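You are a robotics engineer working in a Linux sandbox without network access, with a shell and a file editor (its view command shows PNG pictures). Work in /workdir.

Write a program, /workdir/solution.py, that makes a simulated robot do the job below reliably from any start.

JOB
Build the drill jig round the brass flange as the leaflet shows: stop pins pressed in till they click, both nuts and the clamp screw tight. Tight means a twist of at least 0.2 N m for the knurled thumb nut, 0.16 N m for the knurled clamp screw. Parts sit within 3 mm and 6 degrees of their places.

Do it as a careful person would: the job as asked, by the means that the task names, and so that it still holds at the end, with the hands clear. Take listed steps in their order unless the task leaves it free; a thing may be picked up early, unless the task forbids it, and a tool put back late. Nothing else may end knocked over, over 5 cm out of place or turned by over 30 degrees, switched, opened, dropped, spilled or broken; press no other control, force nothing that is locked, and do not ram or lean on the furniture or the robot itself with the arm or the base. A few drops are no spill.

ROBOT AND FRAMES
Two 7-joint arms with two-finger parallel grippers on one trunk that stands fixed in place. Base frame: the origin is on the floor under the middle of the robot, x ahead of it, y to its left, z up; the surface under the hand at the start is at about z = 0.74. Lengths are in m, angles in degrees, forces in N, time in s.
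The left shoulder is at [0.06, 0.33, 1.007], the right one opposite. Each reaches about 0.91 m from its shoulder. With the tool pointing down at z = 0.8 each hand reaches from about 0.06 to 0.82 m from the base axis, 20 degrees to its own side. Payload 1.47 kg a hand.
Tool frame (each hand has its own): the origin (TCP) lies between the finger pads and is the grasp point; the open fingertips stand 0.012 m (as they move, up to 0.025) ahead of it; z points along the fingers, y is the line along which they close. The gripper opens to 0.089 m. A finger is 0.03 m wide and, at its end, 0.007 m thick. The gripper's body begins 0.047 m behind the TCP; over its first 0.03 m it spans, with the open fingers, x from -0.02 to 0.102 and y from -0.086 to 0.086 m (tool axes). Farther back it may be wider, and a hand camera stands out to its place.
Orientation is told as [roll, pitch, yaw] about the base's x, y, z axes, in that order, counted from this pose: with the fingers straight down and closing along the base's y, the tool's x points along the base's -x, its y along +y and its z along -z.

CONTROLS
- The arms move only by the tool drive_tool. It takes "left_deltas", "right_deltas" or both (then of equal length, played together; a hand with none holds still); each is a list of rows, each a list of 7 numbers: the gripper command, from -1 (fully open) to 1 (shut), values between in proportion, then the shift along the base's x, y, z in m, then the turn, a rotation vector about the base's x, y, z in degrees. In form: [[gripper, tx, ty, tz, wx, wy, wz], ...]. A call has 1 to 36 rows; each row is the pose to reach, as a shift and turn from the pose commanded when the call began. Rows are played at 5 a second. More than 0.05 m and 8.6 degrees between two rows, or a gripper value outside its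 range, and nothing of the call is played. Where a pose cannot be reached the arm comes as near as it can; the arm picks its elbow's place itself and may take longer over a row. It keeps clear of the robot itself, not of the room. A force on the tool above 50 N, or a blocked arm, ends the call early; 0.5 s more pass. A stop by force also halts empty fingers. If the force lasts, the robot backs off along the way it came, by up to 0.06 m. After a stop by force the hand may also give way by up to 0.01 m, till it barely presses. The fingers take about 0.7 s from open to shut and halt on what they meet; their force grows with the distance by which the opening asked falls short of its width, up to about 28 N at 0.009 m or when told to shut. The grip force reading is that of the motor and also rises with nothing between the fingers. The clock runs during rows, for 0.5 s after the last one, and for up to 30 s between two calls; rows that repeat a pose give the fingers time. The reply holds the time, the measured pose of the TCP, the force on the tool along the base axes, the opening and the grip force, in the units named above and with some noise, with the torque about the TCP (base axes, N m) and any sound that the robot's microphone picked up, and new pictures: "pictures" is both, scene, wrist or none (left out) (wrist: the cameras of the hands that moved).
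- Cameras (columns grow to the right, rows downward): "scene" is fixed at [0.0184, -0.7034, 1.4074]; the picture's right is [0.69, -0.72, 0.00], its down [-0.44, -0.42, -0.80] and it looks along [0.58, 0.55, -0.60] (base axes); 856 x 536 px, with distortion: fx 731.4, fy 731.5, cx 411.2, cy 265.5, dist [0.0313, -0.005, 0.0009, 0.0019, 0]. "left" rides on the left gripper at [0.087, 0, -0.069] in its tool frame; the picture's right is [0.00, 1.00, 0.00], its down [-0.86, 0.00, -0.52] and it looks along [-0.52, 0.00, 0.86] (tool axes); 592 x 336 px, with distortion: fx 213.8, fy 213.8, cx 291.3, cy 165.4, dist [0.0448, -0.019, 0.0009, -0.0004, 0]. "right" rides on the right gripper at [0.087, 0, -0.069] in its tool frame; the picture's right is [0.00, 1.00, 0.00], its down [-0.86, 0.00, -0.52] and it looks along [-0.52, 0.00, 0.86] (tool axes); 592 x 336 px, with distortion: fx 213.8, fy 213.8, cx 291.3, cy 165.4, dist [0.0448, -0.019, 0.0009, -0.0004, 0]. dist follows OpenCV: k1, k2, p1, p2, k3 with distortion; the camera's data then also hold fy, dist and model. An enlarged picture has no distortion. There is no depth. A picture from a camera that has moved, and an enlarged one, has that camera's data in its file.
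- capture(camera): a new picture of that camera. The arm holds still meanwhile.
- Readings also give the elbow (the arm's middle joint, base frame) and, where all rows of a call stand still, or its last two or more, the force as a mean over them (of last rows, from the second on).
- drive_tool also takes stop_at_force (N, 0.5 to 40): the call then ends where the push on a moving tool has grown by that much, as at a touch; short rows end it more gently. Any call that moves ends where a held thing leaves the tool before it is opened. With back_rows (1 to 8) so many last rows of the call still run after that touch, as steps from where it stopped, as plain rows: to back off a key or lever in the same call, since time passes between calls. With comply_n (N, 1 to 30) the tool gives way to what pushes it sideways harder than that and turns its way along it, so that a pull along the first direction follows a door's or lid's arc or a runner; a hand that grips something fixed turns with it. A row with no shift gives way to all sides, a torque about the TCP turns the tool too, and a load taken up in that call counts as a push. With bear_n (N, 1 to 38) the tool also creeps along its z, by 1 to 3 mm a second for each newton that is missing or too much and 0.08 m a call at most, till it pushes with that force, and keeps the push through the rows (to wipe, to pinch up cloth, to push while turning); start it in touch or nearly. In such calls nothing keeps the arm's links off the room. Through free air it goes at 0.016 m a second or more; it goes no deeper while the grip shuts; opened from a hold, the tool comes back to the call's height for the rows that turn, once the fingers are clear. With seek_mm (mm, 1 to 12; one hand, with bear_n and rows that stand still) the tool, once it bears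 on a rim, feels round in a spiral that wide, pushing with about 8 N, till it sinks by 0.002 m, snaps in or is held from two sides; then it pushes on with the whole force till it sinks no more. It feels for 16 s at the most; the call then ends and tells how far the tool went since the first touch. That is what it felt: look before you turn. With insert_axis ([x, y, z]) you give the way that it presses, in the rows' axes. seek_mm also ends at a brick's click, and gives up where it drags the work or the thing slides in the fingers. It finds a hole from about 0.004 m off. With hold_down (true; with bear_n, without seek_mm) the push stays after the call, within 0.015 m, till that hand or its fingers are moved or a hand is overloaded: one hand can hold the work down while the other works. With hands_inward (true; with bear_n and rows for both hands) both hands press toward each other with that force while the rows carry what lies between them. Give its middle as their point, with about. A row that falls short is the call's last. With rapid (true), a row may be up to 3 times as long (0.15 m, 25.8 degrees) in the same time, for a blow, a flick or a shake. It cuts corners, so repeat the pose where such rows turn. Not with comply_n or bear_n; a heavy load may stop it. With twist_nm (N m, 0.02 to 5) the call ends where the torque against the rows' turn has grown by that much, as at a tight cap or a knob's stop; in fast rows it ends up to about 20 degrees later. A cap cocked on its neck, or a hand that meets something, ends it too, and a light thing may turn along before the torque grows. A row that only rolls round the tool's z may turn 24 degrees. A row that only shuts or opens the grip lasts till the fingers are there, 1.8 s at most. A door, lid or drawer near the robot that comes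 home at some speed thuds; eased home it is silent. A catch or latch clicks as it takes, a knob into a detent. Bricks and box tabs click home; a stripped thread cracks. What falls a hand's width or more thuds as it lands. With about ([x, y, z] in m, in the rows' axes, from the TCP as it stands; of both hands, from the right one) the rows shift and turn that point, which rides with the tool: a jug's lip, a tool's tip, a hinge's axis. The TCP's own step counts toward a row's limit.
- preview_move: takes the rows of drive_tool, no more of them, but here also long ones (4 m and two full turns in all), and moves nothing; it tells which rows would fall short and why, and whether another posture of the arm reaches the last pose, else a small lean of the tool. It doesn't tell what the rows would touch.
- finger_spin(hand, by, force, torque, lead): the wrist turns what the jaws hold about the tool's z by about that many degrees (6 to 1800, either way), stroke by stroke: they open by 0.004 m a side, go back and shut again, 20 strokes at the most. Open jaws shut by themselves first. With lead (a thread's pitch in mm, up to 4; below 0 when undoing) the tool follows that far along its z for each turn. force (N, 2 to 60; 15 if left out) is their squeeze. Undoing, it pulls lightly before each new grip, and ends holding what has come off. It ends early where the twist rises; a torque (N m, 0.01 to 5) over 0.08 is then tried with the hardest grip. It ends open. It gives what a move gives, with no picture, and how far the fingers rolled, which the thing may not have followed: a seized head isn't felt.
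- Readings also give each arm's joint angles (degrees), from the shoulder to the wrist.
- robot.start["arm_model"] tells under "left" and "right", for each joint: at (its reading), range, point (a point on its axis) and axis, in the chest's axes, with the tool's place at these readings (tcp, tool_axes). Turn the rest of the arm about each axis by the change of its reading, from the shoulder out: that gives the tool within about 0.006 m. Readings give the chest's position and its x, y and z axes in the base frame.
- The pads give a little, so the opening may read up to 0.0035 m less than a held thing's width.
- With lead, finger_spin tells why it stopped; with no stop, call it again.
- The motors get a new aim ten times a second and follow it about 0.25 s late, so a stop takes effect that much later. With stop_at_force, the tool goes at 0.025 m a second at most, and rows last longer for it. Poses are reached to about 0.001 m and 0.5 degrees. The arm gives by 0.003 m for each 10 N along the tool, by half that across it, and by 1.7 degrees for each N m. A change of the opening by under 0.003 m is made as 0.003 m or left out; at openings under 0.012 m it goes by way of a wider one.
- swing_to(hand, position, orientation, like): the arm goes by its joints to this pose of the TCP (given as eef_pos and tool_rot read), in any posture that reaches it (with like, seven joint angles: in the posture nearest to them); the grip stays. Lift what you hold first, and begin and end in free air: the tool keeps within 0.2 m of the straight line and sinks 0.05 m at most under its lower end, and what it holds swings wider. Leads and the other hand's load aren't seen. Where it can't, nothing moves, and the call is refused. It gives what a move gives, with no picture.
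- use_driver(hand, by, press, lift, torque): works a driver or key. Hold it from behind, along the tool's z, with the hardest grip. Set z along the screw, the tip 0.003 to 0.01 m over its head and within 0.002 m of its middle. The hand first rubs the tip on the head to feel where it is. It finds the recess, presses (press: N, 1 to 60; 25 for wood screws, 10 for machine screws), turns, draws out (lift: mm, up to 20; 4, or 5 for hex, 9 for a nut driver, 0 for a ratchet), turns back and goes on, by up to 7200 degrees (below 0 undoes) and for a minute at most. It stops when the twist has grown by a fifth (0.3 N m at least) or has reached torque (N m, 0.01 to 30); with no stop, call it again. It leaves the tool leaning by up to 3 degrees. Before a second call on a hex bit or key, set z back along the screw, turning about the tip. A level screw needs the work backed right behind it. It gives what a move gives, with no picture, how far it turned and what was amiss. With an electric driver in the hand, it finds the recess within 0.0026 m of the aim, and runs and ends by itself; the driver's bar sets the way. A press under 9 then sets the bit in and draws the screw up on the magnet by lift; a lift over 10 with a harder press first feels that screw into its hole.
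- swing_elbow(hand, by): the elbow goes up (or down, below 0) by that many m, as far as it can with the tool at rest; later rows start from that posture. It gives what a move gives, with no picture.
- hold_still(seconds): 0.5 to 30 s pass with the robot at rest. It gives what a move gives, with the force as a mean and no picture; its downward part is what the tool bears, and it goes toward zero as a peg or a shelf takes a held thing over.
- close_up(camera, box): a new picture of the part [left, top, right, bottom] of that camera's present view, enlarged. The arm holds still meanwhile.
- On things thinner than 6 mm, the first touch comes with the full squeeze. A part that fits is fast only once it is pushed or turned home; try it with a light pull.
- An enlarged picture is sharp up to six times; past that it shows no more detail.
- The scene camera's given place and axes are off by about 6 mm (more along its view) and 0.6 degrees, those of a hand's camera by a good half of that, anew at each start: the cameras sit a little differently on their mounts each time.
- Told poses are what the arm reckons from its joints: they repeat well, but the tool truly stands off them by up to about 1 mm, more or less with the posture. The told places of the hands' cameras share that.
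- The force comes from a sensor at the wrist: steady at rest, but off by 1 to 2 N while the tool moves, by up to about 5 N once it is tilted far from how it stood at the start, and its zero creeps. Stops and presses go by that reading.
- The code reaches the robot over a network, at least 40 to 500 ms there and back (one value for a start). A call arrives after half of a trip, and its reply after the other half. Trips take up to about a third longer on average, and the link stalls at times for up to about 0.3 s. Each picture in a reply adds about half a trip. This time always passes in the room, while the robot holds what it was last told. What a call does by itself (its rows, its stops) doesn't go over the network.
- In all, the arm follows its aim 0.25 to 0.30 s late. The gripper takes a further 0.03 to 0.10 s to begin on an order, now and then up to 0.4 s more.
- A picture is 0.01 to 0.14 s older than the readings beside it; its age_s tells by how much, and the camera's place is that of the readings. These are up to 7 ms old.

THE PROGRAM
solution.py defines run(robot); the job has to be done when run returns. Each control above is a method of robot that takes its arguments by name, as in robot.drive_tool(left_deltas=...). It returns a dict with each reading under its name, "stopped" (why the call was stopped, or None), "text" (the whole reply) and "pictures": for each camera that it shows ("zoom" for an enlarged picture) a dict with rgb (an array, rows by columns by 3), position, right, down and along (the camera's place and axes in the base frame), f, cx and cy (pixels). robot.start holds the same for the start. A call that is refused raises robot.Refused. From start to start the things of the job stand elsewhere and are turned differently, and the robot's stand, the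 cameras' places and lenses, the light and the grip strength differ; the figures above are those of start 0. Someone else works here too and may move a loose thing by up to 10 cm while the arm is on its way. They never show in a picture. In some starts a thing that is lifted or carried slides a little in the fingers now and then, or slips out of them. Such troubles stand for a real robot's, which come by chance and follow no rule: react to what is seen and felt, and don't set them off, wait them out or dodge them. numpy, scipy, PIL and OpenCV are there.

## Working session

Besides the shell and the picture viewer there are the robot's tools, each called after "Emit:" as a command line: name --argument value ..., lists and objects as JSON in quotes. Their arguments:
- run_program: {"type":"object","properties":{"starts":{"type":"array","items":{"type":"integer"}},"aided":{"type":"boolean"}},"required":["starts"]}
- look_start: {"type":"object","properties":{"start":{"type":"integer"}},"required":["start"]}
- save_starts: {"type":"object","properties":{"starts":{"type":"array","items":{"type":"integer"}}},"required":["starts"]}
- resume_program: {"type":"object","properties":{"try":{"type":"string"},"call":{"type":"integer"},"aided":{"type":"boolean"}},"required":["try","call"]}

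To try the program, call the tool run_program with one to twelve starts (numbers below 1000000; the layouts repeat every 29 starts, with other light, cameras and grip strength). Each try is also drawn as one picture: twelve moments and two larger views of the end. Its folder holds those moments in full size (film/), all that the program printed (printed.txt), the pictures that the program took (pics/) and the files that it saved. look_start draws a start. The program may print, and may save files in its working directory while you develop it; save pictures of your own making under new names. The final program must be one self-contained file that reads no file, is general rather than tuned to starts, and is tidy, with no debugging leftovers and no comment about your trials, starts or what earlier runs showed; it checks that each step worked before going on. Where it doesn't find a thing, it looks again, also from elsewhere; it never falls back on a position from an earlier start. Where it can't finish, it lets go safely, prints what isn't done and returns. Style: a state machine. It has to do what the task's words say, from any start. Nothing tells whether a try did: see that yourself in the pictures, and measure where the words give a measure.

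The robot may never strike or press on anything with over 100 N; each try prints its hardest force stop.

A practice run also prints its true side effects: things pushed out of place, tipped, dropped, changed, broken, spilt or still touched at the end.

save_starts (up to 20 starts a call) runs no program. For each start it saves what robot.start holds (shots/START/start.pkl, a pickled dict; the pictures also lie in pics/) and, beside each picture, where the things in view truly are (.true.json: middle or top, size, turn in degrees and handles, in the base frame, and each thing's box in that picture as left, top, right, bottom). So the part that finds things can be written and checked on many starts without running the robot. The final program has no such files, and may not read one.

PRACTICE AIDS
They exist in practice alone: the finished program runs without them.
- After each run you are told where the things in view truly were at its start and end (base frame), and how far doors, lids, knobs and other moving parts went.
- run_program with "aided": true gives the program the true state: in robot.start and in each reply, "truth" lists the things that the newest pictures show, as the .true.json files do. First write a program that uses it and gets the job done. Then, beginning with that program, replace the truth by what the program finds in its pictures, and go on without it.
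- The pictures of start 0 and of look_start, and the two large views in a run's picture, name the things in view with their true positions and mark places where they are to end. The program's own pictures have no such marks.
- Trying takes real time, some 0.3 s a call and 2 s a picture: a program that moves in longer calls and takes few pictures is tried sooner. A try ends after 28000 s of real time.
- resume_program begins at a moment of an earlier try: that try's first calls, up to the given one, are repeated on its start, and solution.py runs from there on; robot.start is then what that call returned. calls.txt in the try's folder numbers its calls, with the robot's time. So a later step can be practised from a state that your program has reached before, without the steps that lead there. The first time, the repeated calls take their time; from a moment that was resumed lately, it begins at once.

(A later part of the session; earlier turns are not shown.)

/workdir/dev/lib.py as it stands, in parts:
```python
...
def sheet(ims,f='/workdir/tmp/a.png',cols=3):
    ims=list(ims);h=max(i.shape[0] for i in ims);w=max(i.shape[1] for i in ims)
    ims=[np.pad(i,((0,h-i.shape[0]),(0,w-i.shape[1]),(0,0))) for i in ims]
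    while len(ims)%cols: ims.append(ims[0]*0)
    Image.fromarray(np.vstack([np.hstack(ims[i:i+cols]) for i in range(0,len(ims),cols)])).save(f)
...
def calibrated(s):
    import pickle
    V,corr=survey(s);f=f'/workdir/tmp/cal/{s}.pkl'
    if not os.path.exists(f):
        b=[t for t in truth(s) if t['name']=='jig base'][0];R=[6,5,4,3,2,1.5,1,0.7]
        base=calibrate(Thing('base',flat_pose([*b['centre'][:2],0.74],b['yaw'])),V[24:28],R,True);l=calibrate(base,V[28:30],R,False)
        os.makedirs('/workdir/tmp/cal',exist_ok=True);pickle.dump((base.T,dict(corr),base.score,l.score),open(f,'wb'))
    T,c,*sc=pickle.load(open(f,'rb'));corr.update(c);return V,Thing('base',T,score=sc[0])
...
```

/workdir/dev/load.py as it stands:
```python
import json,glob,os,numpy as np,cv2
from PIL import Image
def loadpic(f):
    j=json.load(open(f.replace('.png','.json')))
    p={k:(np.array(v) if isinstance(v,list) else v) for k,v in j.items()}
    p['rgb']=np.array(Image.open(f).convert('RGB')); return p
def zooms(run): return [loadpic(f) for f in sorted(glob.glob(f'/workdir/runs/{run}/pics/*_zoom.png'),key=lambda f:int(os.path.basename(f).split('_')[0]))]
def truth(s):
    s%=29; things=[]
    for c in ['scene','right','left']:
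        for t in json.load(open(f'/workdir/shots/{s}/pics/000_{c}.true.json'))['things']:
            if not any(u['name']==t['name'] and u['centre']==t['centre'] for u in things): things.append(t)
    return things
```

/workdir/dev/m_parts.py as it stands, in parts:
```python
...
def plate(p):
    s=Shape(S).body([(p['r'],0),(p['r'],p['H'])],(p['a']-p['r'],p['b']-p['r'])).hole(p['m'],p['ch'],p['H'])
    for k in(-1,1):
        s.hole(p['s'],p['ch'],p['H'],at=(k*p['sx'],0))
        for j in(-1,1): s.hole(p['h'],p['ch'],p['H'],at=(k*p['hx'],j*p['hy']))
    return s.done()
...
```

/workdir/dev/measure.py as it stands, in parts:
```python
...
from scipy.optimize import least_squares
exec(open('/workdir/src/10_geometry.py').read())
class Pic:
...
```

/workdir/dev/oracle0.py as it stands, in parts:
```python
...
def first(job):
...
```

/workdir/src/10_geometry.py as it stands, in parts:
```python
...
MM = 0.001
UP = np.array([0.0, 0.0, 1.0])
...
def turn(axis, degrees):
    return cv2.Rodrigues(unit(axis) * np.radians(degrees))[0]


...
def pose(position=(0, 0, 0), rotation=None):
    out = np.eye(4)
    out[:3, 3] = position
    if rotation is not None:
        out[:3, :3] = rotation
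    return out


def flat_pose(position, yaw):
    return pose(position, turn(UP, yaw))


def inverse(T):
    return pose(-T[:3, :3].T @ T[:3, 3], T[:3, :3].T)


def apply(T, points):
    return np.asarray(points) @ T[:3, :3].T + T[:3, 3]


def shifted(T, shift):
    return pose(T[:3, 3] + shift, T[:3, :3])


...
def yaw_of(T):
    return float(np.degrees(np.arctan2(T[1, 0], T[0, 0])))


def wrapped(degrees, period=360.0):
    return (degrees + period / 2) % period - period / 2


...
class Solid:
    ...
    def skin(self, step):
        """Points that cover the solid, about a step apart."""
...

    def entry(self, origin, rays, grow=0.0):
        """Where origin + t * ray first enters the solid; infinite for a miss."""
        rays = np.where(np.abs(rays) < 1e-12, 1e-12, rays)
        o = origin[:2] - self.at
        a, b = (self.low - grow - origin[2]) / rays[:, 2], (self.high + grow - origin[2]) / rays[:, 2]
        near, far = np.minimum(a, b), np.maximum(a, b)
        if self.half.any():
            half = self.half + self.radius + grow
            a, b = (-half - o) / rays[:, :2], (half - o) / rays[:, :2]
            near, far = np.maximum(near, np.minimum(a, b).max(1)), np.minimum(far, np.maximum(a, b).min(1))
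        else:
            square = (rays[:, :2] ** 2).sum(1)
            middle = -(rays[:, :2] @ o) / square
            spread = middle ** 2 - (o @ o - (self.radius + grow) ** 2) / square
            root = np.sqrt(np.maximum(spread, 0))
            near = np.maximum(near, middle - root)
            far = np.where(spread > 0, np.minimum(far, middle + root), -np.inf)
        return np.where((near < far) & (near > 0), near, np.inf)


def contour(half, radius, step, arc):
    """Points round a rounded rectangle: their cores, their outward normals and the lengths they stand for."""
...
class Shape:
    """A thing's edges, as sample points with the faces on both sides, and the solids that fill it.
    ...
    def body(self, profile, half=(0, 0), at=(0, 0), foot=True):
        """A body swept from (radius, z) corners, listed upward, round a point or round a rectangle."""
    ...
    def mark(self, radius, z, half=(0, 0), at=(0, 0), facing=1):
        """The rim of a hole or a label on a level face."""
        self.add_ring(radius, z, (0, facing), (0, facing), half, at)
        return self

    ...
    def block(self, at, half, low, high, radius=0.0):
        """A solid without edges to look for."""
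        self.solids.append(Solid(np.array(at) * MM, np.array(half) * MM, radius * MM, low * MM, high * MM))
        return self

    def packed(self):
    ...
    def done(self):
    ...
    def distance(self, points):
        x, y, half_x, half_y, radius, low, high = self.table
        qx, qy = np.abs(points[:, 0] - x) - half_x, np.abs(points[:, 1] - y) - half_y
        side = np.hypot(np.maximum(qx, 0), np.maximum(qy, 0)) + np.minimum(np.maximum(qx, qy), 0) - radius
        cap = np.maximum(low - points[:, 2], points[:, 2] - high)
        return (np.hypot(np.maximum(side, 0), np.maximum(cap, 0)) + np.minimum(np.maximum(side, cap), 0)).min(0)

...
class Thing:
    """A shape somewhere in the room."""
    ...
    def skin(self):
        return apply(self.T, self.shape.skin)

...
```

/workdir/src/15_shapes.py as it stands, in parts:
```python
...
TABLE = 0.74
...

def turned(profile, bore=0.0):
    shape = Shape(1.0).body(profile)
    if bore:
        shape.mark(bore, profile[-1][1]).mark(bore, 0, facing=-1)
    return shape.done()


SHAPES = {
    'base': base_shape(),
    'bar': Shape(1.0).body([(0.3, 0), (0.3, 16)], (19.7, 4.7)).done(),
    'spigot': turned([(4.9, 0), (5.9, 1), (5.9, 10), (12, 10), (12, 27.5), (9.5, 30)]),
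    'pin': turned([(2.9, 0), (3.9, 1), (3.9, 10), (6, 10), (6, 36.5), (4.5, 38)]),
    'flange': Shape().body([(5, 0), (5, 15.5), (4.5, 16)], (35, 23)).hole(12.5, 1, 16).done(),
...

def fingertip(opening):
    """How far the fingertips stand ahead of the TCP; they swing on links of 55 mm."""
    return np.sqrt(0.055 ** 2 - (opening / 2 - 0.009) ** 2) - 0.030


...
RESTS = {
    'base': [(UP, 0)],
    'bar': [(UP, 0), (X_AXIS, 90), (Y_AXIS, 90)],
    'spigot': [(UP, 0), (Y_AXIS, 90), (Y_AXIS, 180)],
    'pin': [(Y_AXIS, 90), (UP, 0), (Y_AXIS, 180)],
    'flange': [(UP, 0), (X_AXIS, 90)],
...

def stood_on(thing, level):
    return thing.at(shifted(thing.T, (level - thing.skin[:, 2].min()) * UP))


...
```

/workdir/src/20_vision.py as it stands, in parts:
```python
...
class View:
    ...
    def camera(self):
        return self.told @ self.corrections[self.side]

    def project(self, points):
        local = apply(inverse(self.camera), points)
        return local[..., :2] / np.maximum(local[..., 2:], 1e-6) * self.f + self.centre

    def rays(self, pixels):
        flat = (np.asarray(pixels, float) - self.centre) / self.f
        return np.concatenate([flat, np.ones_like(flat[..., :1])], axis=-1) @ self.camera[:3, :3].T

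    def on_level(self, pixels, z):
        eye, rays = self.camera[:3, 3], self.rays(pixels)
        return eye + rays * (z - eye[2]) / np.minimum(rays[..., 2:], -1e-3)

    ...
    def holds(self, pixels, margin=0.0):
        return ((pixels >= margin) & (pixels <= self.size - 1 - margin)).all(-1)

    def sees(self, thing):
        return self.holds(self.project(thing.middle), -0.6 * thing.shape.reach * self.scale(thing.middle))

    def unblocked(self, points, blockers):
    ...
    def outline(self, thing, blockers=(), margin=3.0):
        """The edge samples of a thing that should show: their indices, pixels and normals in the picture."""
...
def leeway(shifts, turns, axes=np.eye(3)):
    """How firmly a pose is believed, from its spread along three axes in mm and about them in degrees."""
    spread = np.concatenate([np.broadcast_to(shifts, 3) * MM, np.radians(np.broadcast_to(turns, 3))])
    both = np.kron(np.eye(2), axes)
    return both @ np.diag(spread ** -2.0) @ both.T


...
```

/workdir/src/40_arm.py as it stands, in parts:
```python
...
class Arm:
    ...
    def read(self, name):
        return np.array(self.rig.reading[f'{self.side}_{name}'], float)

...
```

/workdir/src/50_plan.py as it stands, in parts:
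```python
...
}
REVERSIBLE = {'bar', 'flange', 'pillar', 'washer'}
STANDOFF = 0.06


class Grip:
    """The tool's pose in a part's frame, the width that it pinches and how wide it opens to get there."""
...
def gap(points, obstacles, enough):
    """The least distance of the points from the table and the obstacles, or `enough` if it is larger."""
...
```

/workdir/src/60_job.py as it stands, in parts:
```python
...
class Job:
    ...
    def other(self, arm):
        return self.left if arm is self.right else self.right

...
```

View /workdir/tmp/a.png

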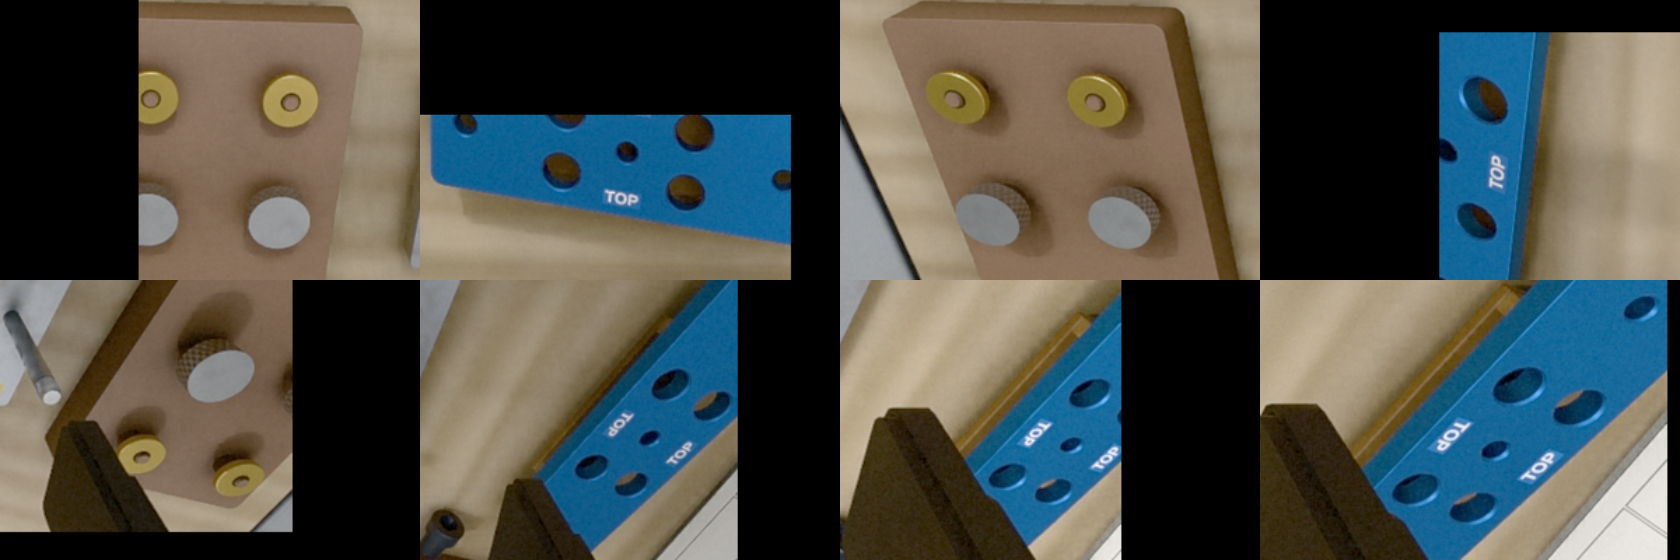

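```bash
cd /workdir
cat > src/30_detect.py <<'E'

# ---------------------------------------------------------------- finding things

STUFF_OF = {'bar': 'steel', 'spigot': 'steel', 'pillar': 'steel', 'nut': 'steel', 'pad': 'steel', 'pin': 'red',
            'bush': 'black', 'washer': 'brass', 'screw': 'brass', 'flange': 'brass', 'plate': 'blue'}
PLAN_CORNER, PLAN_STEP, PLAN_SIZE = np.array([0.1, -0.75]), 0.002, (480, 580)


def tones(rgb):
    """Redness, blueness and brightness, as logarithms."""
    red, green, blue = np.moveaxis(np.log(rgb.astype(np.float32) + 4), -1, 0)
    return np.stack([red - green, blue - green, green], axis=-1)


def table_tone(views):
    """The commonest tone in the views, which is that of the table; it tells the camera's cast and brightness."""
    samples = np.vstack([tones(view.rgb[::6, ::6]).reshape(-1, 3) for view in views])
    tone = np.median(samples, axis=0)
    for radius in (0.3, 0.2, 0.1, 0.07, 0.07):
        tone = np.median(samples[np.linalg.norm(samples[:, :2] - tone[:2], axis=1) < radius], axis=0)
    return tone.astype(np.float32)


def stuffs(view, tone):
    """For each stuff, how much each pixel looks like it, from 0 to 255."""
    red, blue, light = np.moveaxis(tones(cv2.GaussianBlur(view.rgb, (0, 0), 1.0)) - tone, -1, 0)

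    def over(value, limit, soft):
        return np.clip(0.5 + (value - limit) / soft, 0, 1)

    maps = {
        'steel': over(-np.abs(red + 0.15), -0.075, 0.04) * over(-np.abs(blue - 0.27), -0.12, 0.06) * over(light, -0.85, 0.2),
        'brass': over(0.3 * np.minimum(light, 0) - blue, 0.17, 0.1) * over(-np.abs(red - 0.06), -0.06, 0.04)
        * over(light, -1.3, 0.3),
        'brown': over(red, 0.115, 0.04) * over(-red, -0.5, 0.2),
        'black': over(-light - 2.5 * np.maximum(red, -0.1), 1.05, 0.25) * over(red, -0.7, 0.2),
        'red': over(red, 0.7, 0.3),
        'blue': over(-red, 0.9, 0.3),
    }
    return {name: (255 * likeness).astype(np.uint8) for name, likeness in maps.items()}


def covered(view, things, grow=0.0):
    """A mask of the pixels that the things cover."""
    mask = np.zeros(view.rgb.shape[:2], np.uint8)
    for thing in things:
        for solid in thing.shape.solids:
            points = apply(thing.T, solid.corners(grow))
            if apply(inverse(view.camera), points)[:, 2].min() > 0.015:
                cv2.fillConvexPoly(mask, cv2.convexHull(view.project(points).clip(-9999, 9999).round().astype(np.int32)), 1)
    return mask > 0


class Sighting:
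    """Views of the bench, sorted by stuff, in which things can be searched for."""

    def __init__(self, views, table_tones):
        self.views = views
        self.stuffs = [stuffs(view, table_tones[view.side]) for view in views]
        self.hidden = [covered(view, [view.hand], 0.001) for view in views]

    def plan(self, stuff, level):
        """How much of a stuff the views agree on at a level, as a map from above."""
        grid = np.stack(np.meshgrid(*map(np.arange, PLAN_SIZE)), axis=-1) * PLAN_STEP + PLAN_CORNER
        points = np.dstack([grid, np.full(grid.shape[:2], level)])
        total, count = np.zeros((2, *grid.shape[:2]), np.float32)
        for view, maps, hidden in zip(self.views, self.stuffs, self.hidden):
            corners = [(0, 0), (PLAN_SIZE[0] // 2, 0), (0, PLAN_SIZE[1] // 2), (PLAN_SIZE[0] // 2, PLAN_SIZE[1] // 2)]
            local = apply(inverse(view.camera), [points[y, x] for x, y in corners[:3]])
            lens = np.array([[view.f, 0, view.centre[0]], [0, view.f, view.centre[1]], [0, 0, 1]])
            warp = lens @ np.column_stack([(local[1] - local[0]) / corners[1][0], (local[2] - local[0]) / corners[2][1], local[0]])
            ahead = apply(inverse(view.camera), points)[..., 2] > 0.02
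            seen, likeness = (cv2.warpPerspective(image.astype(np.float32), warp, PLAN_SIZE,
                                                  flags=cv2.INTER_LINEAR | cv2.WARP_INVERSE_MAP) * ahead
                              for image in (~hidden, maps[stuff] * ~hidden))
            total, count = total + likeness / 255, count + seen
        return total / np.maximum(count, 0.5)


def best_match(patches, yaws):
    """Where and how turned a pattern of (plan, weight, middle, half size in mm) fits best, and how well."""
    best, side = (-np.inf, None, None), int(np.hypot(*PLAN_SIZE))
    for yaw in yaws:
        R = turn(UP, yaw)[:2, :2]
        rating = np.zeros((side, side), np.float32)
        origin = np.array(PLAN_SIZE) / 2 - R @ (side / 2, side / 2)
        for plan, weight, middle, half in patches:
            warp = np.column_stack([R, origin + R @ middle * MM / PLAN_STEP])
            turned_plan = cv2.warpAffine(plan, warp, (side, side), flags=cv2.INTER_LINEAR | cv2.WARP_INVERSE_MAP)
            rating += weight * cv2.blur(turned_plan, [int(v * MM / PLAN_STEP) * 2 + 1 for v in half])
        _, value, _, at = cv2.minMaxLoc(rating)
        if value > best[0]:
            best = (value, (origin + R @ at) * PLAN_STEP + PLAN_CORNER, yaw)
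    return best
E
python - <<'E'
s=open('/workdir/src/10_geometry.py').read()
s=s.replace('''    def entry(self, origin, rays, grow=0.0):
        """Where origin''','''    def corners(self, grow):
        """Points whose hull is the solid."""
        cores, normals, _ = contour(self.half, self.radius, np.inf, 3)
        ring = cores + (self.radius + grow) * normals + self.at
        return np.vstack([np.column_stack([ring, np.full(len(ring), z)]) for z in (self.low - grow, self.high + grow)])

    def entry(self, origin, rays, grow=0.0):
        """Where origin''')
open('/workdir/src/10_geometry.py','w').write(s)
E
cat > dev/t_st.py <<'E'
from lib import *
ims=[]
for s in map(int,sys.argv[1:]):
    V,b=calibrated(s);V=V[:24];T={k:table_tone([v for v in V if v.side==k]) for k in('left','right')}
    t=time.time();S=Sighting(V,T);t1=time.time()
    C={'steel':(255,255,255),'brass':(255,220,0),'brown':(110,60,20),'black':(0,255,0),'red':(255,0,0),'blue':(0,80,255)}
    im=sum(S.plan(k,0.758)[...,None]*c for k,c in C.items()).clip(0,255).astype(np.uint8)[::-1];print(t1-t,time.time()-t1)
    ims.append(im[20:,60:])
sheet(ims,cols=4)
E
cd dev; python t_st.py 0 3 13 14 18 19 22 26
```

```text
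0.21988725662231445 1.5222513675689697
0.31675052642822266 1.621229648590088
0.29983067512512207 1.6266798973083496
0.3063194751739502 1.5909161567687988
0.30135679244995117 1.603572130203247
0.3032665252685547 1.599421739578247
0.29798340797424316 1.5714032649993896
0.2964506149291992 1.5954349040985107
```

View /workdir/tmp/a.png

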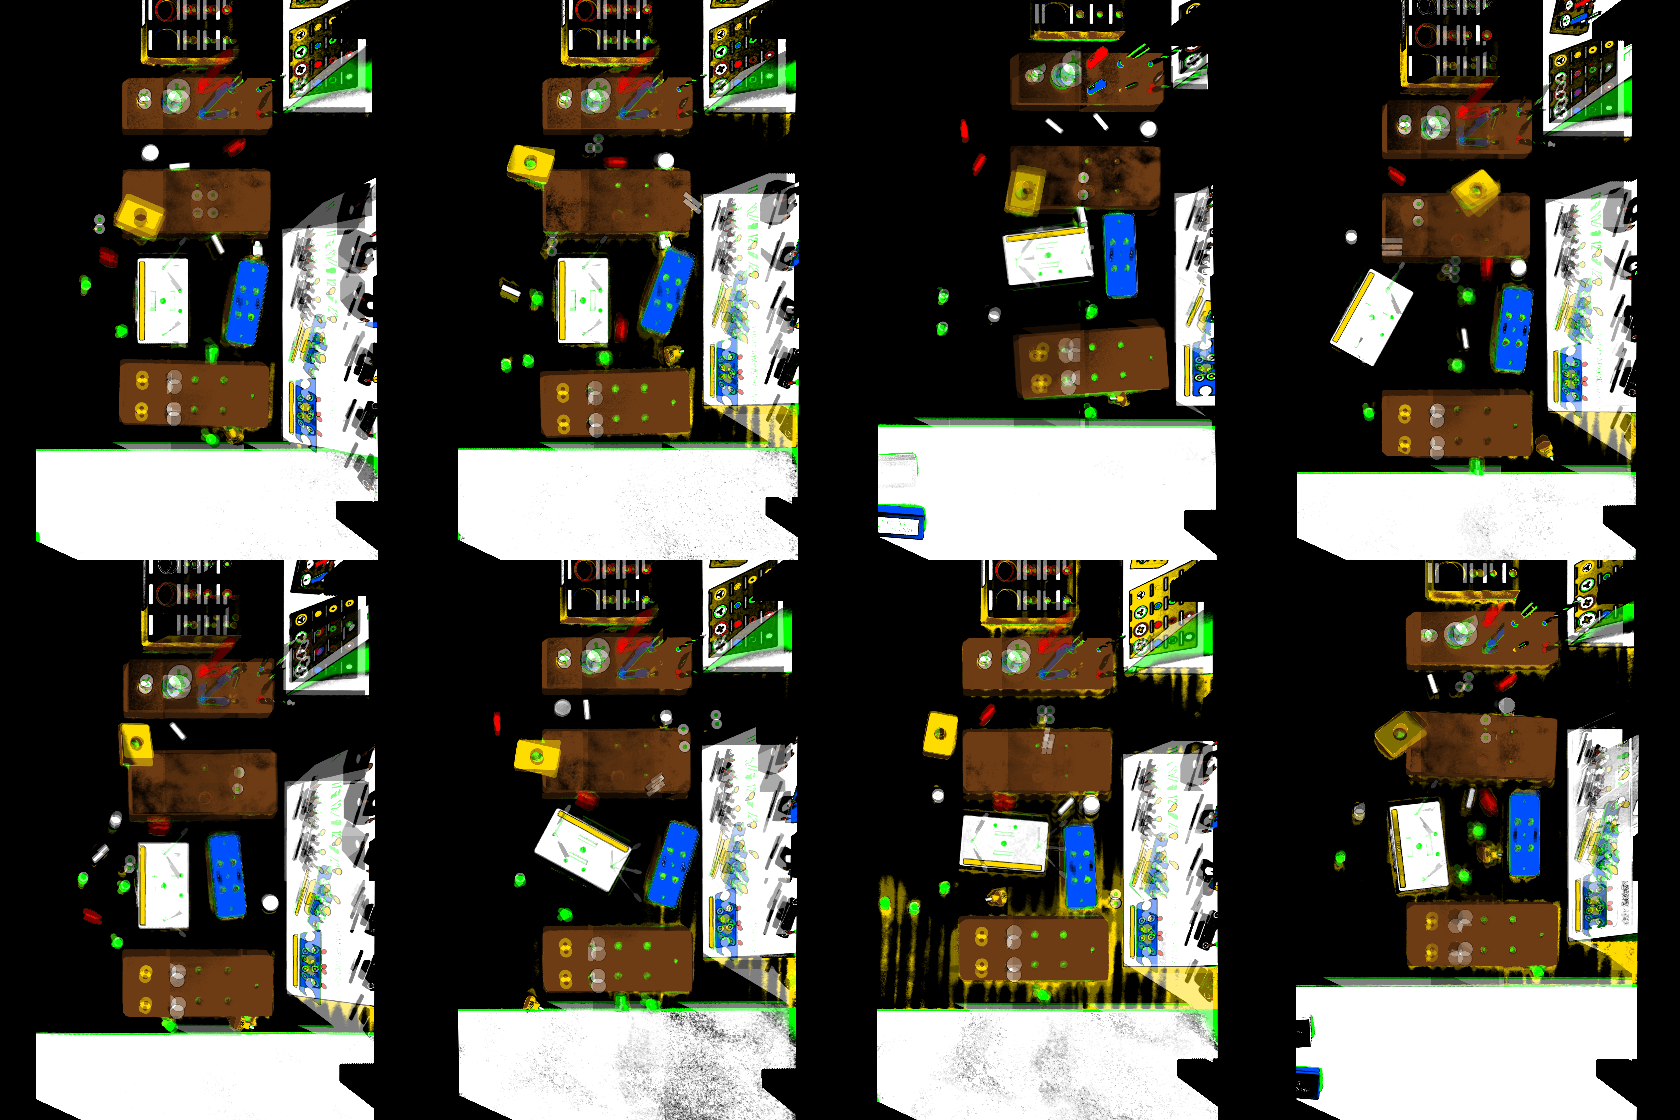

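```bash
cd /workdir; cat > src/30_detect.py <<'E'

# ---------------------------------------------------------------- finding things

STUFF_OF = {'bar': 'steel', 'spigot': 'steel', 'pillar': 'steel', 'nut': 'steel', 'pad': 'steel', 'pin': 'red',
            'bush': 'black', 'washer': 'brass', 'screw': 'brass', 'flange': 'brass', 'plate': 'blue'}
ON_A_TRAY = {'pad': (0, -5), 'washer': (0, 10)}
PLAN_CORNER, PLAN_STEP, PLAN_SIZE = np.array([0.1, -0.75]), 0.0025, (384, 464)
FACETS = 6


def tones(rgb):
    """Redness, blueness and brightness, as logarithms."""
    red, green, blue = np.moveaxis(np.log(rgb.astype(np.float32) + 4), -1, 0)
    return np.stack([red - green, blue - green, green], axis=-1)


class Palette:
    """Sorts a camera's pixels by stuff. The commonest tone is the table's, which tells the cast and the brightness."""

    def __init__(self, views):
        samples = np.vstack([tones(view.rgb[::4, ::4]).reshape(-1, 3) for view in views])
        self.table = np.median(samples, axis=0)
        for radius in (0.3, 0.2, 0.1, 0.07, 0.07):
            self.table = np.median(samples[np.linalg.norm(samples[:, :2] - self.table[:2], axis=1) < radius], axis=0)
        red, blue, light = (samples - self.table).T
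        self.shades, self.wood = np.arange(0, -1.5, -0.15), [0.0]
        for shade in self.shades[1:]:
            alike = blue[(np.abs(light - shade) < 0.1) & (np.abs(red - 0.02) < 0.06) & (blue < 0.1)]
            self.wood.append(np.clip(np.median(alike) if len(alike) > 200 else -9, self.wood[-1] - 0.1, self.wood[-1]))

    def stuffs(self, view):
        """For each stuff, how much each pixel looks like it, from 0 to 255."""
        red, blue, light = np.moveaxis(tones(cv2.GaussianBlur(view.rgb, (0, 0), 1.0)) - self.table, -1, 0)
        yellow = np.interp(-light, -self.shades, self.wood) - blue

        def over(value, limit, soft):
            return np.clip(0.5 + (value - limit) / soft, 0, 1)

        maps = {
            'steel': over(-np.abs(red + 0.16), -0.09, 0.04) * over(-np.abs(blue - 0.28), -0.13, 0.06) * over(light, -0.85, 0.2),
            'brass': over(yellow, 0.19, 0.1) * over(-np.abs(red - 0.06), -0.06, 0.04) * over(light, -1.3, 0.3),
            'brown': over(red, 0.105, 0.04) * over(-red, -0.5, 0.2),
            'black': over(-light - 2.5 * np.maximum(red, -0.1), 1.05, 0.25) * over(red, -0.7, 0.2),
            'red': over(red, 0.7, 0.3),
            'blue': over(-red, 0.9, 0.3),
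        }
        return {name: (255 * likeness).astype(np.uint8) for name, likeness in maps.items()}


def edge_maps(view):
    """For a few directions across an edge, how clearly such an edge passes near each pixel, from 0 to 255."""
    right, down = (cv2.Sobel(view.smoothed, cv2.CV_32F, *order) / 8 for order in ((1, 0), (0, 1)))
    across = [np.linalg.norm(right * np.cos(a) + down * np.sin(a), axis=2) for a in np.arange(FACETS) * np.pi / FACETS]
    clear = [np.clip((change - across[k - FACETS // 2] - 0.06) / 0.45, 0, 1) for k, change in enumerate(across)]
    return np.stack([(255 * cv2.GaussianBlur(image, (0, 0), 1.0)).astype(np.uint8) for image in clear])


def covered(view, things, grow=0.0):
    """A mask of the pixels that the things cover."""
    mask, lens = np.zeros(view.rgb.shape[:2], np.uint8), inverse(view.camera)
    for thing in things:
        for solid in thing.shape.solids:
            points = apply(thing.T, solid.corners(grow))
            if apply(lens, points)[:, 2].min() > 0.015:
                cv2.fillConvexPoly(mask, cv2.convexHull(view.project(points).clip(-9999, 9999).round().astype(np.int32)), 1)
    return mask > 0


def best_match(patches, yaws):
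    """How well a pattern of (plan, weight, middle, half size in mm) fits at best, and its pose on the table."""
    best, side = (-np.inf, None), int(np.hypot(*PLAN_SIZE))
    for yaw in yaws:
        R = turn(UP, yaw)[:2, :2]
        rating = np.zeros((side, side), np.float32)
        origin = np.array(PLAN_SIZE) / 2 - R @ (side / 2, side / 2)
        for plan, weight, middle, half in patches:
            warp = np.column_stack([R, origin + R @ middle * MM / PLAN_STEP])
            turned_plan = cv2.warpAffine(plan, warp, (side, side), flags=cv2.INTER_LINEAR | cv2.WARP_INVERSE_MAP)
            rating += weight * cv2.blur(turned_plan, [int(v * MM / PLAN_STEP) * 2 + 1 for v in half])
        _, value, _, at = cv2.minMaxLoc(rating)
        if value > best[0]:
            best = (value, flat_pose([*((origin + R @ at) * PLAN_STEP + PLAN_CORNER), TABLE], yaw))
    return best


def stances(kind):
    """The turns in which a kind of part can rest."""
    for rest in RESTS[kind]:
        R = turn(*rest)
        if SHAPES[kind].round and abs(R[2, 2]) > 0.99:
            yield R
        else:
            whole = 180 if kind in REVERSIBLE or kind == 'plate' else 360
            yield from (turn(UP, yaw) @ R for yaw in range(0, whole, 15 if SHAPES[kind].reach < 0.03 else 9))


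def showing_stuff(part):
    """The points of a part that show its stuff; the sides of steel mirror the bench."""
    shape = part.shape
    if STUFF_OF[part.kind] != 'steel':
        return part.skin[::4]
    facing_up = shape.distance(shape.skin + 1.5 * MM * part.T[2, :3])
    return part.skin[facing_up > 0.8 * facing_up.max()]


class Sighting:
    """Views of the bench in which things can be searched for."""

    def __init__(self, views, palettes):
        self.views = views
        self.stuffs = {view: palettes[view.side].stuffs(view) for view in views}
        self.hidden = {view: covered(view, [view.hand], 0.001) for view in views}
        self.edges = functools.cache(edge_maps)

    # ------------------------------------------------------------ large things

    def plan(self, stuff, height):
        """How much of a stuff the views agree on at a height above the table, as a map from above."""
        total, count = np.zeros((2, *PLAN_SIZE[::-1]), np.float32)
        columns, rows = np.meshgrid(*map(np.arange, PLAN_SIZE))
        for view in self.views:
            local = inverse(view.camera) @ pose([*PLAN_CORNER, TABLE + height])
            lens = np.array([[view.f, 0, view.centre[0]], [0, view.f, view.centre[1]], [0, 0, 1]])
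            warp = lens @ local[:3, [0, 1, 3]] * (PLAN_STEP, PLAN_STEP, 1)
            ahead = warp[2, 0] * columns + warp[2, 1] * rows + warp[2, 2] > 0.02
            for total_of, image in ((count, 255), (total, self.stuffs[view][stuff])):
                image = np.where(self.hidden[view], 0, image).astype(np.float32)
                total_of += ahead * cv2.warpPerspective(image, warp, PLAN_SIZE, flags=cv2.INTER_LINEAR | cv2.WARP_INVERSE_MAP)
        return total / np.maximum(count, 128)

    def flat_fit(self, thing, blockers=()):
        return fit(thing, self.views, (8, 6, 4, 3, 2, 1.5), leeway((9, 9, 0.1), (0.05, 0.05, 5)), blockers)

    def find_base(self):
        steel, stripe = self.plan('steel', 0.018), self.plan('brass', 0.018)
        rating, T = best_match([(stripe, 1, (0, -42), (72, 4)), (steel, 1, (0, 7), (82, 40)),
                                (steel, -1, (0, 0), (105, 70))], range(0, 360, 5))
        return self.flat_fit(Thing('base', T)) if rating > 0.85 else None

    def find_plate(self, leaflets):
        blue = self.plan('blue', 0.026)
        rating, T = best_match([(blue, 1.5, (0, 0), (78, 26)), (blue, -1, (0, 0), (95, 43))], range(0, 180, 4))
        if rating < 0.5:
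            return None
        return max((self.flat_fit(Thing('plate', shifted(T, height * UP)), leaflets) for height in (0, 0.016)),
                   key=lambda plate: plate.score)

    def find_boards(self):
        """The brown trays and the tool rack."""
        brown, boards = self.plan('brown', 0.02), []
        for _ in range(4):
            rating, T = best_match([(brown, 1.5, (0, 0), (142, 54)), (brown, -1, (0, 0), (160, 75))], range(-90, 90, 4))
            if rating < 0.45:
                break
            guesses = [Thing(kind, T) for kind in ('low tray', 'high tray', 'rack')]
            guesses.append(Thing('rack', T @ flat_pose((0, 0, 0), 180)))
            boards.append(max(map(self.flat_fit, guesses), key=lambda board: board.score))
            ring = apply(T, [(x, y, 0) for x, y in ((0.15, 0.065), (-0.15, 0.065), (-0.15, -0.065), (0.15, -0.065))])
            cv2.fillConvexPoly(brown, ((ring[:, :2] - PLAN_CORNER) / PLAN_STEP).astype(np.int32), 0.0)
        return boards

    def find_leaflet(self):
        """The leaflet of this job, by the straight foot of its pale sheet."""
        pale = np.maximum(self.plan('steel', 0.002), self.plan('blue', 0.002))
        rating, T = best_match([(pale, 1, (8, 0), (5, 208)), (pale, -1, (-10, 0), (5, 230)),
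                                (pale, -0.1, (8, 232), (5, 15)), (pale, -0.1, (8, -232), (5, 15))], range(-40, 41, 2))
        return [leaflet_at(T)] if rating > 0.5 else []

    # ------------------------------------------------------------ small parts

    def blobs(self, stuff, known):
        """The patches of a stuff that the known things don't account for: (area, view, pixel), the largest first."""
        found = []
        for view in self.views:
            mask = (self.stuffs[view][stuff] > 128) & ~self.hidden[view] & ~covered(view, known, 0.0015)
            scale = view.scale(view.on_level(view.size / 2, TABLE)) * MM
            width = np.ones([max(2, int((4 if stuff == 'black' else 2) * scale))] * 2, np.uint8)
            mask = cv2.morphologyEx(mask.astype(np.uint8), cv2.MORPH_OPEN, width)
            _, _, boxes, middles = cv2.connectedComponentsWithStats(mask)
            for (left, top, wide, high, count), pixel in zip(boxes[1:], middles[1:]):
                area = count / (view.scale(view.on_level(pixel, TABLE)) * MM) ** 2
                whole = view.holds(np.array([[left, top], [left + wide, top + high]]), 2).all()
                if 45 < area < (7500 if stuff == 'brass' else 1900):
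                    found.append((area * (1 if whole else 0.3), view, pixel))
        return sorted(found, key=lambda blob: -blob[0])

    def placed(self, part, view, pixel, level):
        """The part stood on a level so that its stuff shows at a pixel."""
        part = stood_on(part, level)
        anchor = showing_stuff(part).mean(0)
        return part.at(shifted(part.T, view.on_level(pixel, anchor[2]) - anchor))

    def slid(self, part):
        """The part slid to where, within 9 mm, the views' edges and stuff bear it out best; scored by that."""
        shifts = np.array([(x, y, 0) for x in np.arange(-9, 9.1, 1.5) for y in np.arange(-9, 9.1, 1.5)]) * MM
        edges, stuff, count, views = np.zeros(len(shifts)), np.zeros(len(shifts)), 0, 0
        surface = showing_stuff(part)
        for view in self.views:
            if view.holds(view.project(part.middle), 4):
                _, pixels, normals = view.outline(part, margin=0)
                every = len(pixels) // 50 + 1
                facets = np.round(np.arctan2(*normals[::every].T[::-1]) * FACETS / np.pi).astype(int) % FACETS
                moves = view.project(part.middle + shifts) - view.project(part.middle)
                spots = [pixels[::every], view.project(surface[::len(surface) // 16 + 1])]
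                (u, v), (su, sv) = (np.clip(at + moves[:, None] + 0.5, 0, view.size - 1).astype(int).transpose(2, 0, 1)
                                    for at in spots)
                if len(pixels):
                    edges += self.edges(view)[facets, v, u].sum(1) * every / 255
                    stuff += self.stuffs[view][STUFF_OF[part.kind]][sv, su].mean(1) / 255
                    count, views = count + len(pixels), views + 1
        rating = edges / (count + 30) * np.sqrt(stuff / max(views, 1))
        return Thing(part.kind, shifted(part.T, shifts[rating.argmax()]), score=rating.max())

    def judged(self, part, known):
        """The part fitted to the views, and scored by its edges and its stuff in each of them."""
        part = fit(part, self.views, (2.5, 2, 1.5, 1), leeway(3, 6), known)
        scores, weights = [0.0], [15]
        for view in self.views:
            count = len(view.outline(part, known)[0]) if view.sees(part) else 0
            if count > 15:
                own = fit(part, [view], (1.5, 1), leeway(0.7, 0.3), known)
                points = showing_stuff(own)
                pixels = view.project(points[view.unblocked(points, known)])
                u, v = pixels[view.holds(pixels)].round().astype(int).T
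                stuff = self.stuffs[view][STUFF_OF[part.kind]][v, u].mean() / 255 if len(u) > 3 else 0.5
                scores.append(own.score * min(1.0, stuff / 0.5))
                weights.append(count)
        part.score = np.average(scores, weights=weights)
        return part

    def identify(self, view, pixel, area, kinds, known):
        """The part that accounts best for a patch."""
        spot, guesses = view.on_level(pixel, TABLE + 0.025), []
        trays = [thing for thing in known if 'tray' in thing.kind and thing.gap(spot[None], 0.03) < 0.022]
        for kind in kinds:
            if area < 4 * (SHAPES[kind].reach / MM) ** 2 and (area > 200 or kind != 'flange'):
                levels = [TABLE] + [TABLE + tray.shape.high[2] + lift * MM for tray in trays for lift in ON_A_TRAY.get(kind, [0])]
                guesses += [self.slid(self.placed(Thing(kind, pose(rotation=R)), view, pixel, level))
                            for R in stances(kind) for level in levels]
        guesses.sort(key=lambda guess: -guess.score)
        if not guesses or guesses[0].score < 0.13:
            return None
        best = max((self.judged(guess, known) for guess in guesses[:4]), key=lambda part: part.score)
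        if best.score < 0.62:
            leaning = [self.slid(self.placed(guess.at(pose(rotation=turn(turn(UP, way)[0], lean) @ guess.T[:3, :3])), view, pixel, TABLE))
                       for guess in guesses[:4] for way in range(0, 360, 45) for lean in (15, 32)]
            leaning.sort(key=lambda guess: -guess.score)
            others = [self.judged(guess, known) for guess in leaning[:3] if guess.score > 0.9 * guesses[0].score]
            best = max([best, *others], key=lambda part: part.score - 0.03 * (part is not best))
        return best

    def find_parts(self, wanted, known, least=0.4):
        """Up to the wanted number of each kind of small part, among the known things."""
        found = []
        for stuff in ('red', 'black', 'brass', 'steel'):
            kinds = [kind for kind in wanted if wanted[kind] > 0 and STUFF_OF[kind] == stuff]
            masked = [thing for thing in known if 'tray' not in thing.kind]
            for area, view, pixel in self.blobs(stuff, masked + found) if kinds else []:
                eye, ray = view.camera[:3, 3], view.rays(pixel[None])
                if all(np.isinf(part.entry(eye, ray, 0.002)[0]) for part in found):
                    part = self.identify(view, pixel, area, kinds, known + found)
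                    log('blob', stuff, area, view.on_level(pixel, 0.76), part and (part.kind, round(part.score, 2), part.middle))
                    if part and part.score > least and all(other.gap(part.middle[None], 0.01) > 0.002 for other in found):
                        found.append(part)
        found.sort(key=lambda part: -part.score)
        return [part for kind in wanted for part in [part for part in found if part.kind == kind][:max(wanted[kind], 0)]]
E
python - <<'E'
s=open('/workdir/src/15_shapes.py').read()
s=s.replace('''def turned(profile''','''def board(half_width, height):
    return Shape(6.0).body([(5, 0), (5, height)], (140, half_width - 5))


def rack_shape():
    """The rack of another job, with its dies and upright tools, and the box beyond it."""
    shape = board(50, 26).mark(22.5, 42, at=(-55, 0)).block((-72, 0), (20, 0), 26, 44, radius=25)
    for x, heights in ((3, (76, 80)), (60, (80, 113)), (118, (137, 121))):
        for y, height in zip((-26, 26), heights):
            shape.block((x, y), (0, 0), 26, height, radius=11)
    return shape.block((0, 170), (145, 82), 0, 45).done()


def turned(profile''')
s=s.replace("""    'bar': Shape(1.0)""","""    'low tray': board(60, 18).done(),
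    'high tray': board(60, 22).done(),
    'rack': rack_shape(),
    'leaflet': Shape().block((149, 0), (149, 212), -90, 2).packed(),
    'rest': Shape().block((0, 0), (58, 32), -16, 0).packed(),
    'bar': Shape(1.0)""")
s=s.replace('''def fingertip(opening):''','''def leaflet_at(foot):
    """A leaflet that leans back from the middle of its foot."""
    return Thing('leaflet', foot @ pose(rotation=turn((0, 1, 0), -58)))


def fingertip(opening):''')
s=s.replace("\n\ndef stood_on(","\nREVERSIBLE = {'bar', 'flange', 'pillar', 'washer'}\n\n\ndef stood_on(").replace("}\n\nREVERSIBLE","}\nREVERSIBLE")
open('/workdir/src/15_shapes.py','w').write(s)
s=open('/workdir/src/50_plan.py').read()
s=s.replace("REVERSIBLE = {'bar', 'flange', 'pillar', 'washer'}\n","")
open('/workdir/src/50_plan.py','w').write(s)
E
cat > dev/t_big.py <<'E'
import lib
from lib import *
import pickle
for s in map(int,sys.argv[1:]):
    V,b=calibrated(s);V=V[:24];P={k:Palette([v for v in V if v.side==k]) for k in('left','right')}
    corr=V[0].corrections;keep=dict(corr);corr.update(left=np.eye(4),right=np.eye(4))
    t=time.time();S=Sighting(V,P);B=S.find_base();corr.update(keep);L=S.find_leaflet();bo=S.find_boards();pl=S.find_plate(L)
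    tp=[t for t in truth(s) if t['name']=='bush plate'][0]
    print(s,'base',(1e3*(B.middle-b.middle))[:2].round(),round(wrapped(yaw_of(B.T)-yaw_of(b.T)),1),'leaf',[(l.T[:2,3].round(3).tolist(),round(yaw_of(l.T))) for l in L],[(x.kind[:4],x.T[:2,3].round(3).tolist(),round(yaw_of(x.T)),round(float(x.score),2)) for x in bo],'plate',(1e3*(pl.middle-tp['centre'])).round(),round(pl.score,2),round(time.time()-t))
    pickle.dump(([(x.kind,x.T) for x in L+bo],pl.T),open(f'/workdir/tmp/cal/fx{s}.pkl','wb'))
E
cd dev; (python t_big.py $(seq 0 14) > ../tmp/o1.txt 2>&1 & python t_big.py $(seq 15 28) > ../tmp/o2.txt 2>&1; wait); cat ../tmp/o1.txt ../tmp/o2.txt | tr -d "',()" 
```

```text
0 base [ 3. -0.] -0.1 leaf [[0.792 -0.3] 0] [high [0.601 -0.42] -1 0.67 low  [0.615 -0.031] -1 0.34 rack [0.606 0.162] 180 0.54] plate [-0.  0.  0.] 0.69 5
1 base [-4.  2.] 0.0 leaf [[0.805 -0.265] 0] [high [0.615 -0.483] 0 0.64 low  [0.617 -0.086] 3 0.26 rack [0.605 0.112] 0 0.52] plate [-1. -0.  0.] 0.55 7
2 base [-1. -1.] -0.0 leaf [[0.792 -0.262] -2] [low  [0.615 -0.083] 0 0.78 high [0.617 -0.479] 1 0.82 rack [0.606 0.112] 0 0.55] plate [ 1. -0. -0.] 0.7 6
3 base [-1.  6.] -0.3 leaf [[0.792 -0.233] 0] [high [0.611 -0.439] 1 0.67 low  [0.615 -0.033] 0 0.66 rack [0.606 0.162] 0 0.51] plate [0. 1. 1.] 0.64 5
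4 base [0. 0.] -0.1 leaf [[0.848 -0.2] 0] [high [0.667 -0.385] 0 0.66 rack [0.665 0.212] 0 0.59 low  [0.669 0.027] -2 0.42] plate [ 0. -2. -0.] 0.45 5
5 base [-1.  3.] 0.3 leaf [[0.842 -0.182] 0] [low  [0.677 -0.388] -2 0.41 rack [0.653 0.212] -180 0.39 low  [0.664 0.018] 0 0.55] plate [-3.  0.  0.] 0.54 5
6 base [-2.  3.] 0.2 leaf [[0.792 -0.182] 0] [low  [0.615 0.018] 0 0.57 high [0.606 -0.402] 0 0.65 rack [0.606 0.213] 0 0.58] plate [ 0.  0. -0.] 0.58 5
7 base [-3. -5.] -0.1 leaf [[0.792 -0.188] 0] [high [0.614 -0.383] 0 0.77 rack [0.625 0.212] -180 0.59 low  [0.614 0.016] 0 0.65] plate [-1. -0. -0.] 0.5 5
8 base [-1.  3.] 0.1 leaf [[0.845 -0.182] 0] [high [0.668 -0.394] 1 0.8 low  [0.667 0.014] 2 0.68 rack [0.652 0.212] -180 0.51] plate [ 0.  1. -0.] 0.59 5
9 base [-1. -2.] -0.1 leaf [[0.845 -0.182] 0] [high [0.668 -0.396] -2 0.65 low  [0.666 0.017] 0 0.73 rack [0.653 0.212] 0 0.62] plate [ 0. -1. -0.] 0.61 5
10 base [-3.  3.] 0.3 leaf [[0.801 -0.158] -2] [high [0.619 -0.375] 3 0.56 rack [0.608 0.21] 0 0.5 low  [0.621 0.003] -2 0.5] plate [-0. -0.  0.] 0.54 6
11 base [ 3. -3.] -0.2 leaf [[0.795 -0.235] 0] [high [0.593 -0.444] -1 0.56 rack [0.606 0.161] 180 0.49 low  [0.615 -0.034] 0 0.61] plate [ 1. -1.  0.] 0.49 5
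12 base [-0. -0.] 0.0 leaf [[0.843 -0.232] -2] [high [0.665 -0.432] 0 0.76 low  [0.665 -0.032] 0 0.75 rack [0.652 0.163] 180 0.57] plate [-0.  1.  0.] 0.67 6
13 base [ 0. -0.] -0.1 leaf [[0.902 -0.233] 0] [rack [0.725 -0.366] 4 0.28 rack [0.718 0.211] -180 0.37 low  [0.716 0.016] 0 0.59] plate [ 1. -1. -0.] 0.53 5
14 base [ 0. -1.] -0.1 leaf [[0.8 -0.245] 0] [high [0.607 -0.482] 0 0.55 low  [0.615 -0.084] -2 0.32 rack [0.615 0.112] 0 0.66] plate [-1.  1. -0.] 0.62 6
15 base [-2.  1.] -0.7 leaf [[0.842 -0.238] 0] [high [0.664 -0.382] 0 0.82 low  [0.674 0.008] 0 0.66 rack [0.652 0.212] 0 0.59] plate [-2. -0.  0.] 0.62 6
16 base [3. 2.] -0.3 leaf [[0.853 -0.155] -2] [high [0.665 -0.384] 1 0.39 rack [0.664 0.212] 0 0.8 low  [0.665 0.017] 0 0.79] plate [-1. -0.  0.] 0.71 4
17 base [ 3. -6.] 0.0 leaf [[0.85 -0.205] 0] [rack [0.667 -0.412] -1 0.26 low  [0.583 0.011] -2 0.68 rack [0.653 0.212] 0 0.49] plate [-0. -1. -0.] 0.77 5
18 base [ 5. -1.] -0.1 leaf [[0.8 -0.292] 0] [high [0.617 -0.481] 0 0.6 low  [0.629 -0.076] 1 0.44 rack [0.616 0.114] 0 0.53] plate [ 2.  1. -0.] 0.42 5
19 base [-2. -5.] -0.8 leaf [[0.792 -0.215] 0] [high [0.615 -0.433] 0 0.52 low  [0.615 -0.033] 0 0.5 rack [0.605 0.163] 0 0.47] plate [-0.  1. -0.] 0.53 5
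20 base [-1.  3.] -0.2 leaf [[0.795 -0.185] 0] [high [0.621 -0.389] -1 0.78 rack [0.605 0.213] 0 0.62 low  [0.614 0.018] 0 0.57] plate [-1.  2.  0.] 0.63 6
21 base [-5.  2.] -0.1 leaf [[0.795 -0.233] 0] [high [0.615 -0.432] 0 0.66 low  [0.615 -0.032] 0 0.54 rack [0.615 0.163] 0 0.51] plate [0. 1. 0.] 0.58 5
22 base [1. 1.] 0.0 leaf [[0.792 -0.235] 0] [low  [0.615 -0.033] 0 0.78 high [0.609 -0.411] 0 0.58 rack [0.606 0.162] 0 0.55] plate [ 1. -1. -0.] 0.61 5
23 base [-2.  3.] -1.4 leaf [[0.845 -0.182] 0] [low  [0.665 0.017] 0 0.73 high [0.657 -0.395] -1 0.63 rack [0.652 0.213] -180 0.66] plate [0. 0. 0.] 0.54 6
24 base [ 2. -1.] 0.1 leaf [[0.792 -0.233] 0] [low  [0.629 -0.036] 0 0.72 high [0.529 -0.426] -1 0.82 rack [0.606 0.163] -180 0.54] plate [0. 0. 0.] 0.64 6
25 base [2. 4.] 0.5 leaf [[0.852 -0.245] 0] [high [0.665 -0.433] 0 0.49 low  [0.666 -0.033] 0 0.58 rack [0.654 0.162] 180 0.48] plate [-1. -0. -0.] 0.54 6
26 base [ 3. -2.] 0.1 leaf [[0.845 -0.182] 0] [low  [0.667 -0.002] -3 0.6 high [0.666 -0.381] 0 0.85 rack [0.653 0.213] -180 0.54] plate [1. 2. 0.] 0.56 6
27 base [5. 0.] 0.2 leaf [[0.795 -0.233] 0] [high [0.623 -0.43] -1 0.53 low  [0.616 -0.033] 0 0.48 rack [0.608 0.163] -180 0.43] plate [ 1.  1. -0.] 0.44 6
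28 base [-0.  1.] -0.3 leaf [[0.792 -0.18] 0] [high [0.626 -0.392] 2 0.72 rack [0.615 0.212] 0 0.69 low  [0.613 0.018] 0 0.66] plate [-1.  2. -0.] 0.53 6
```

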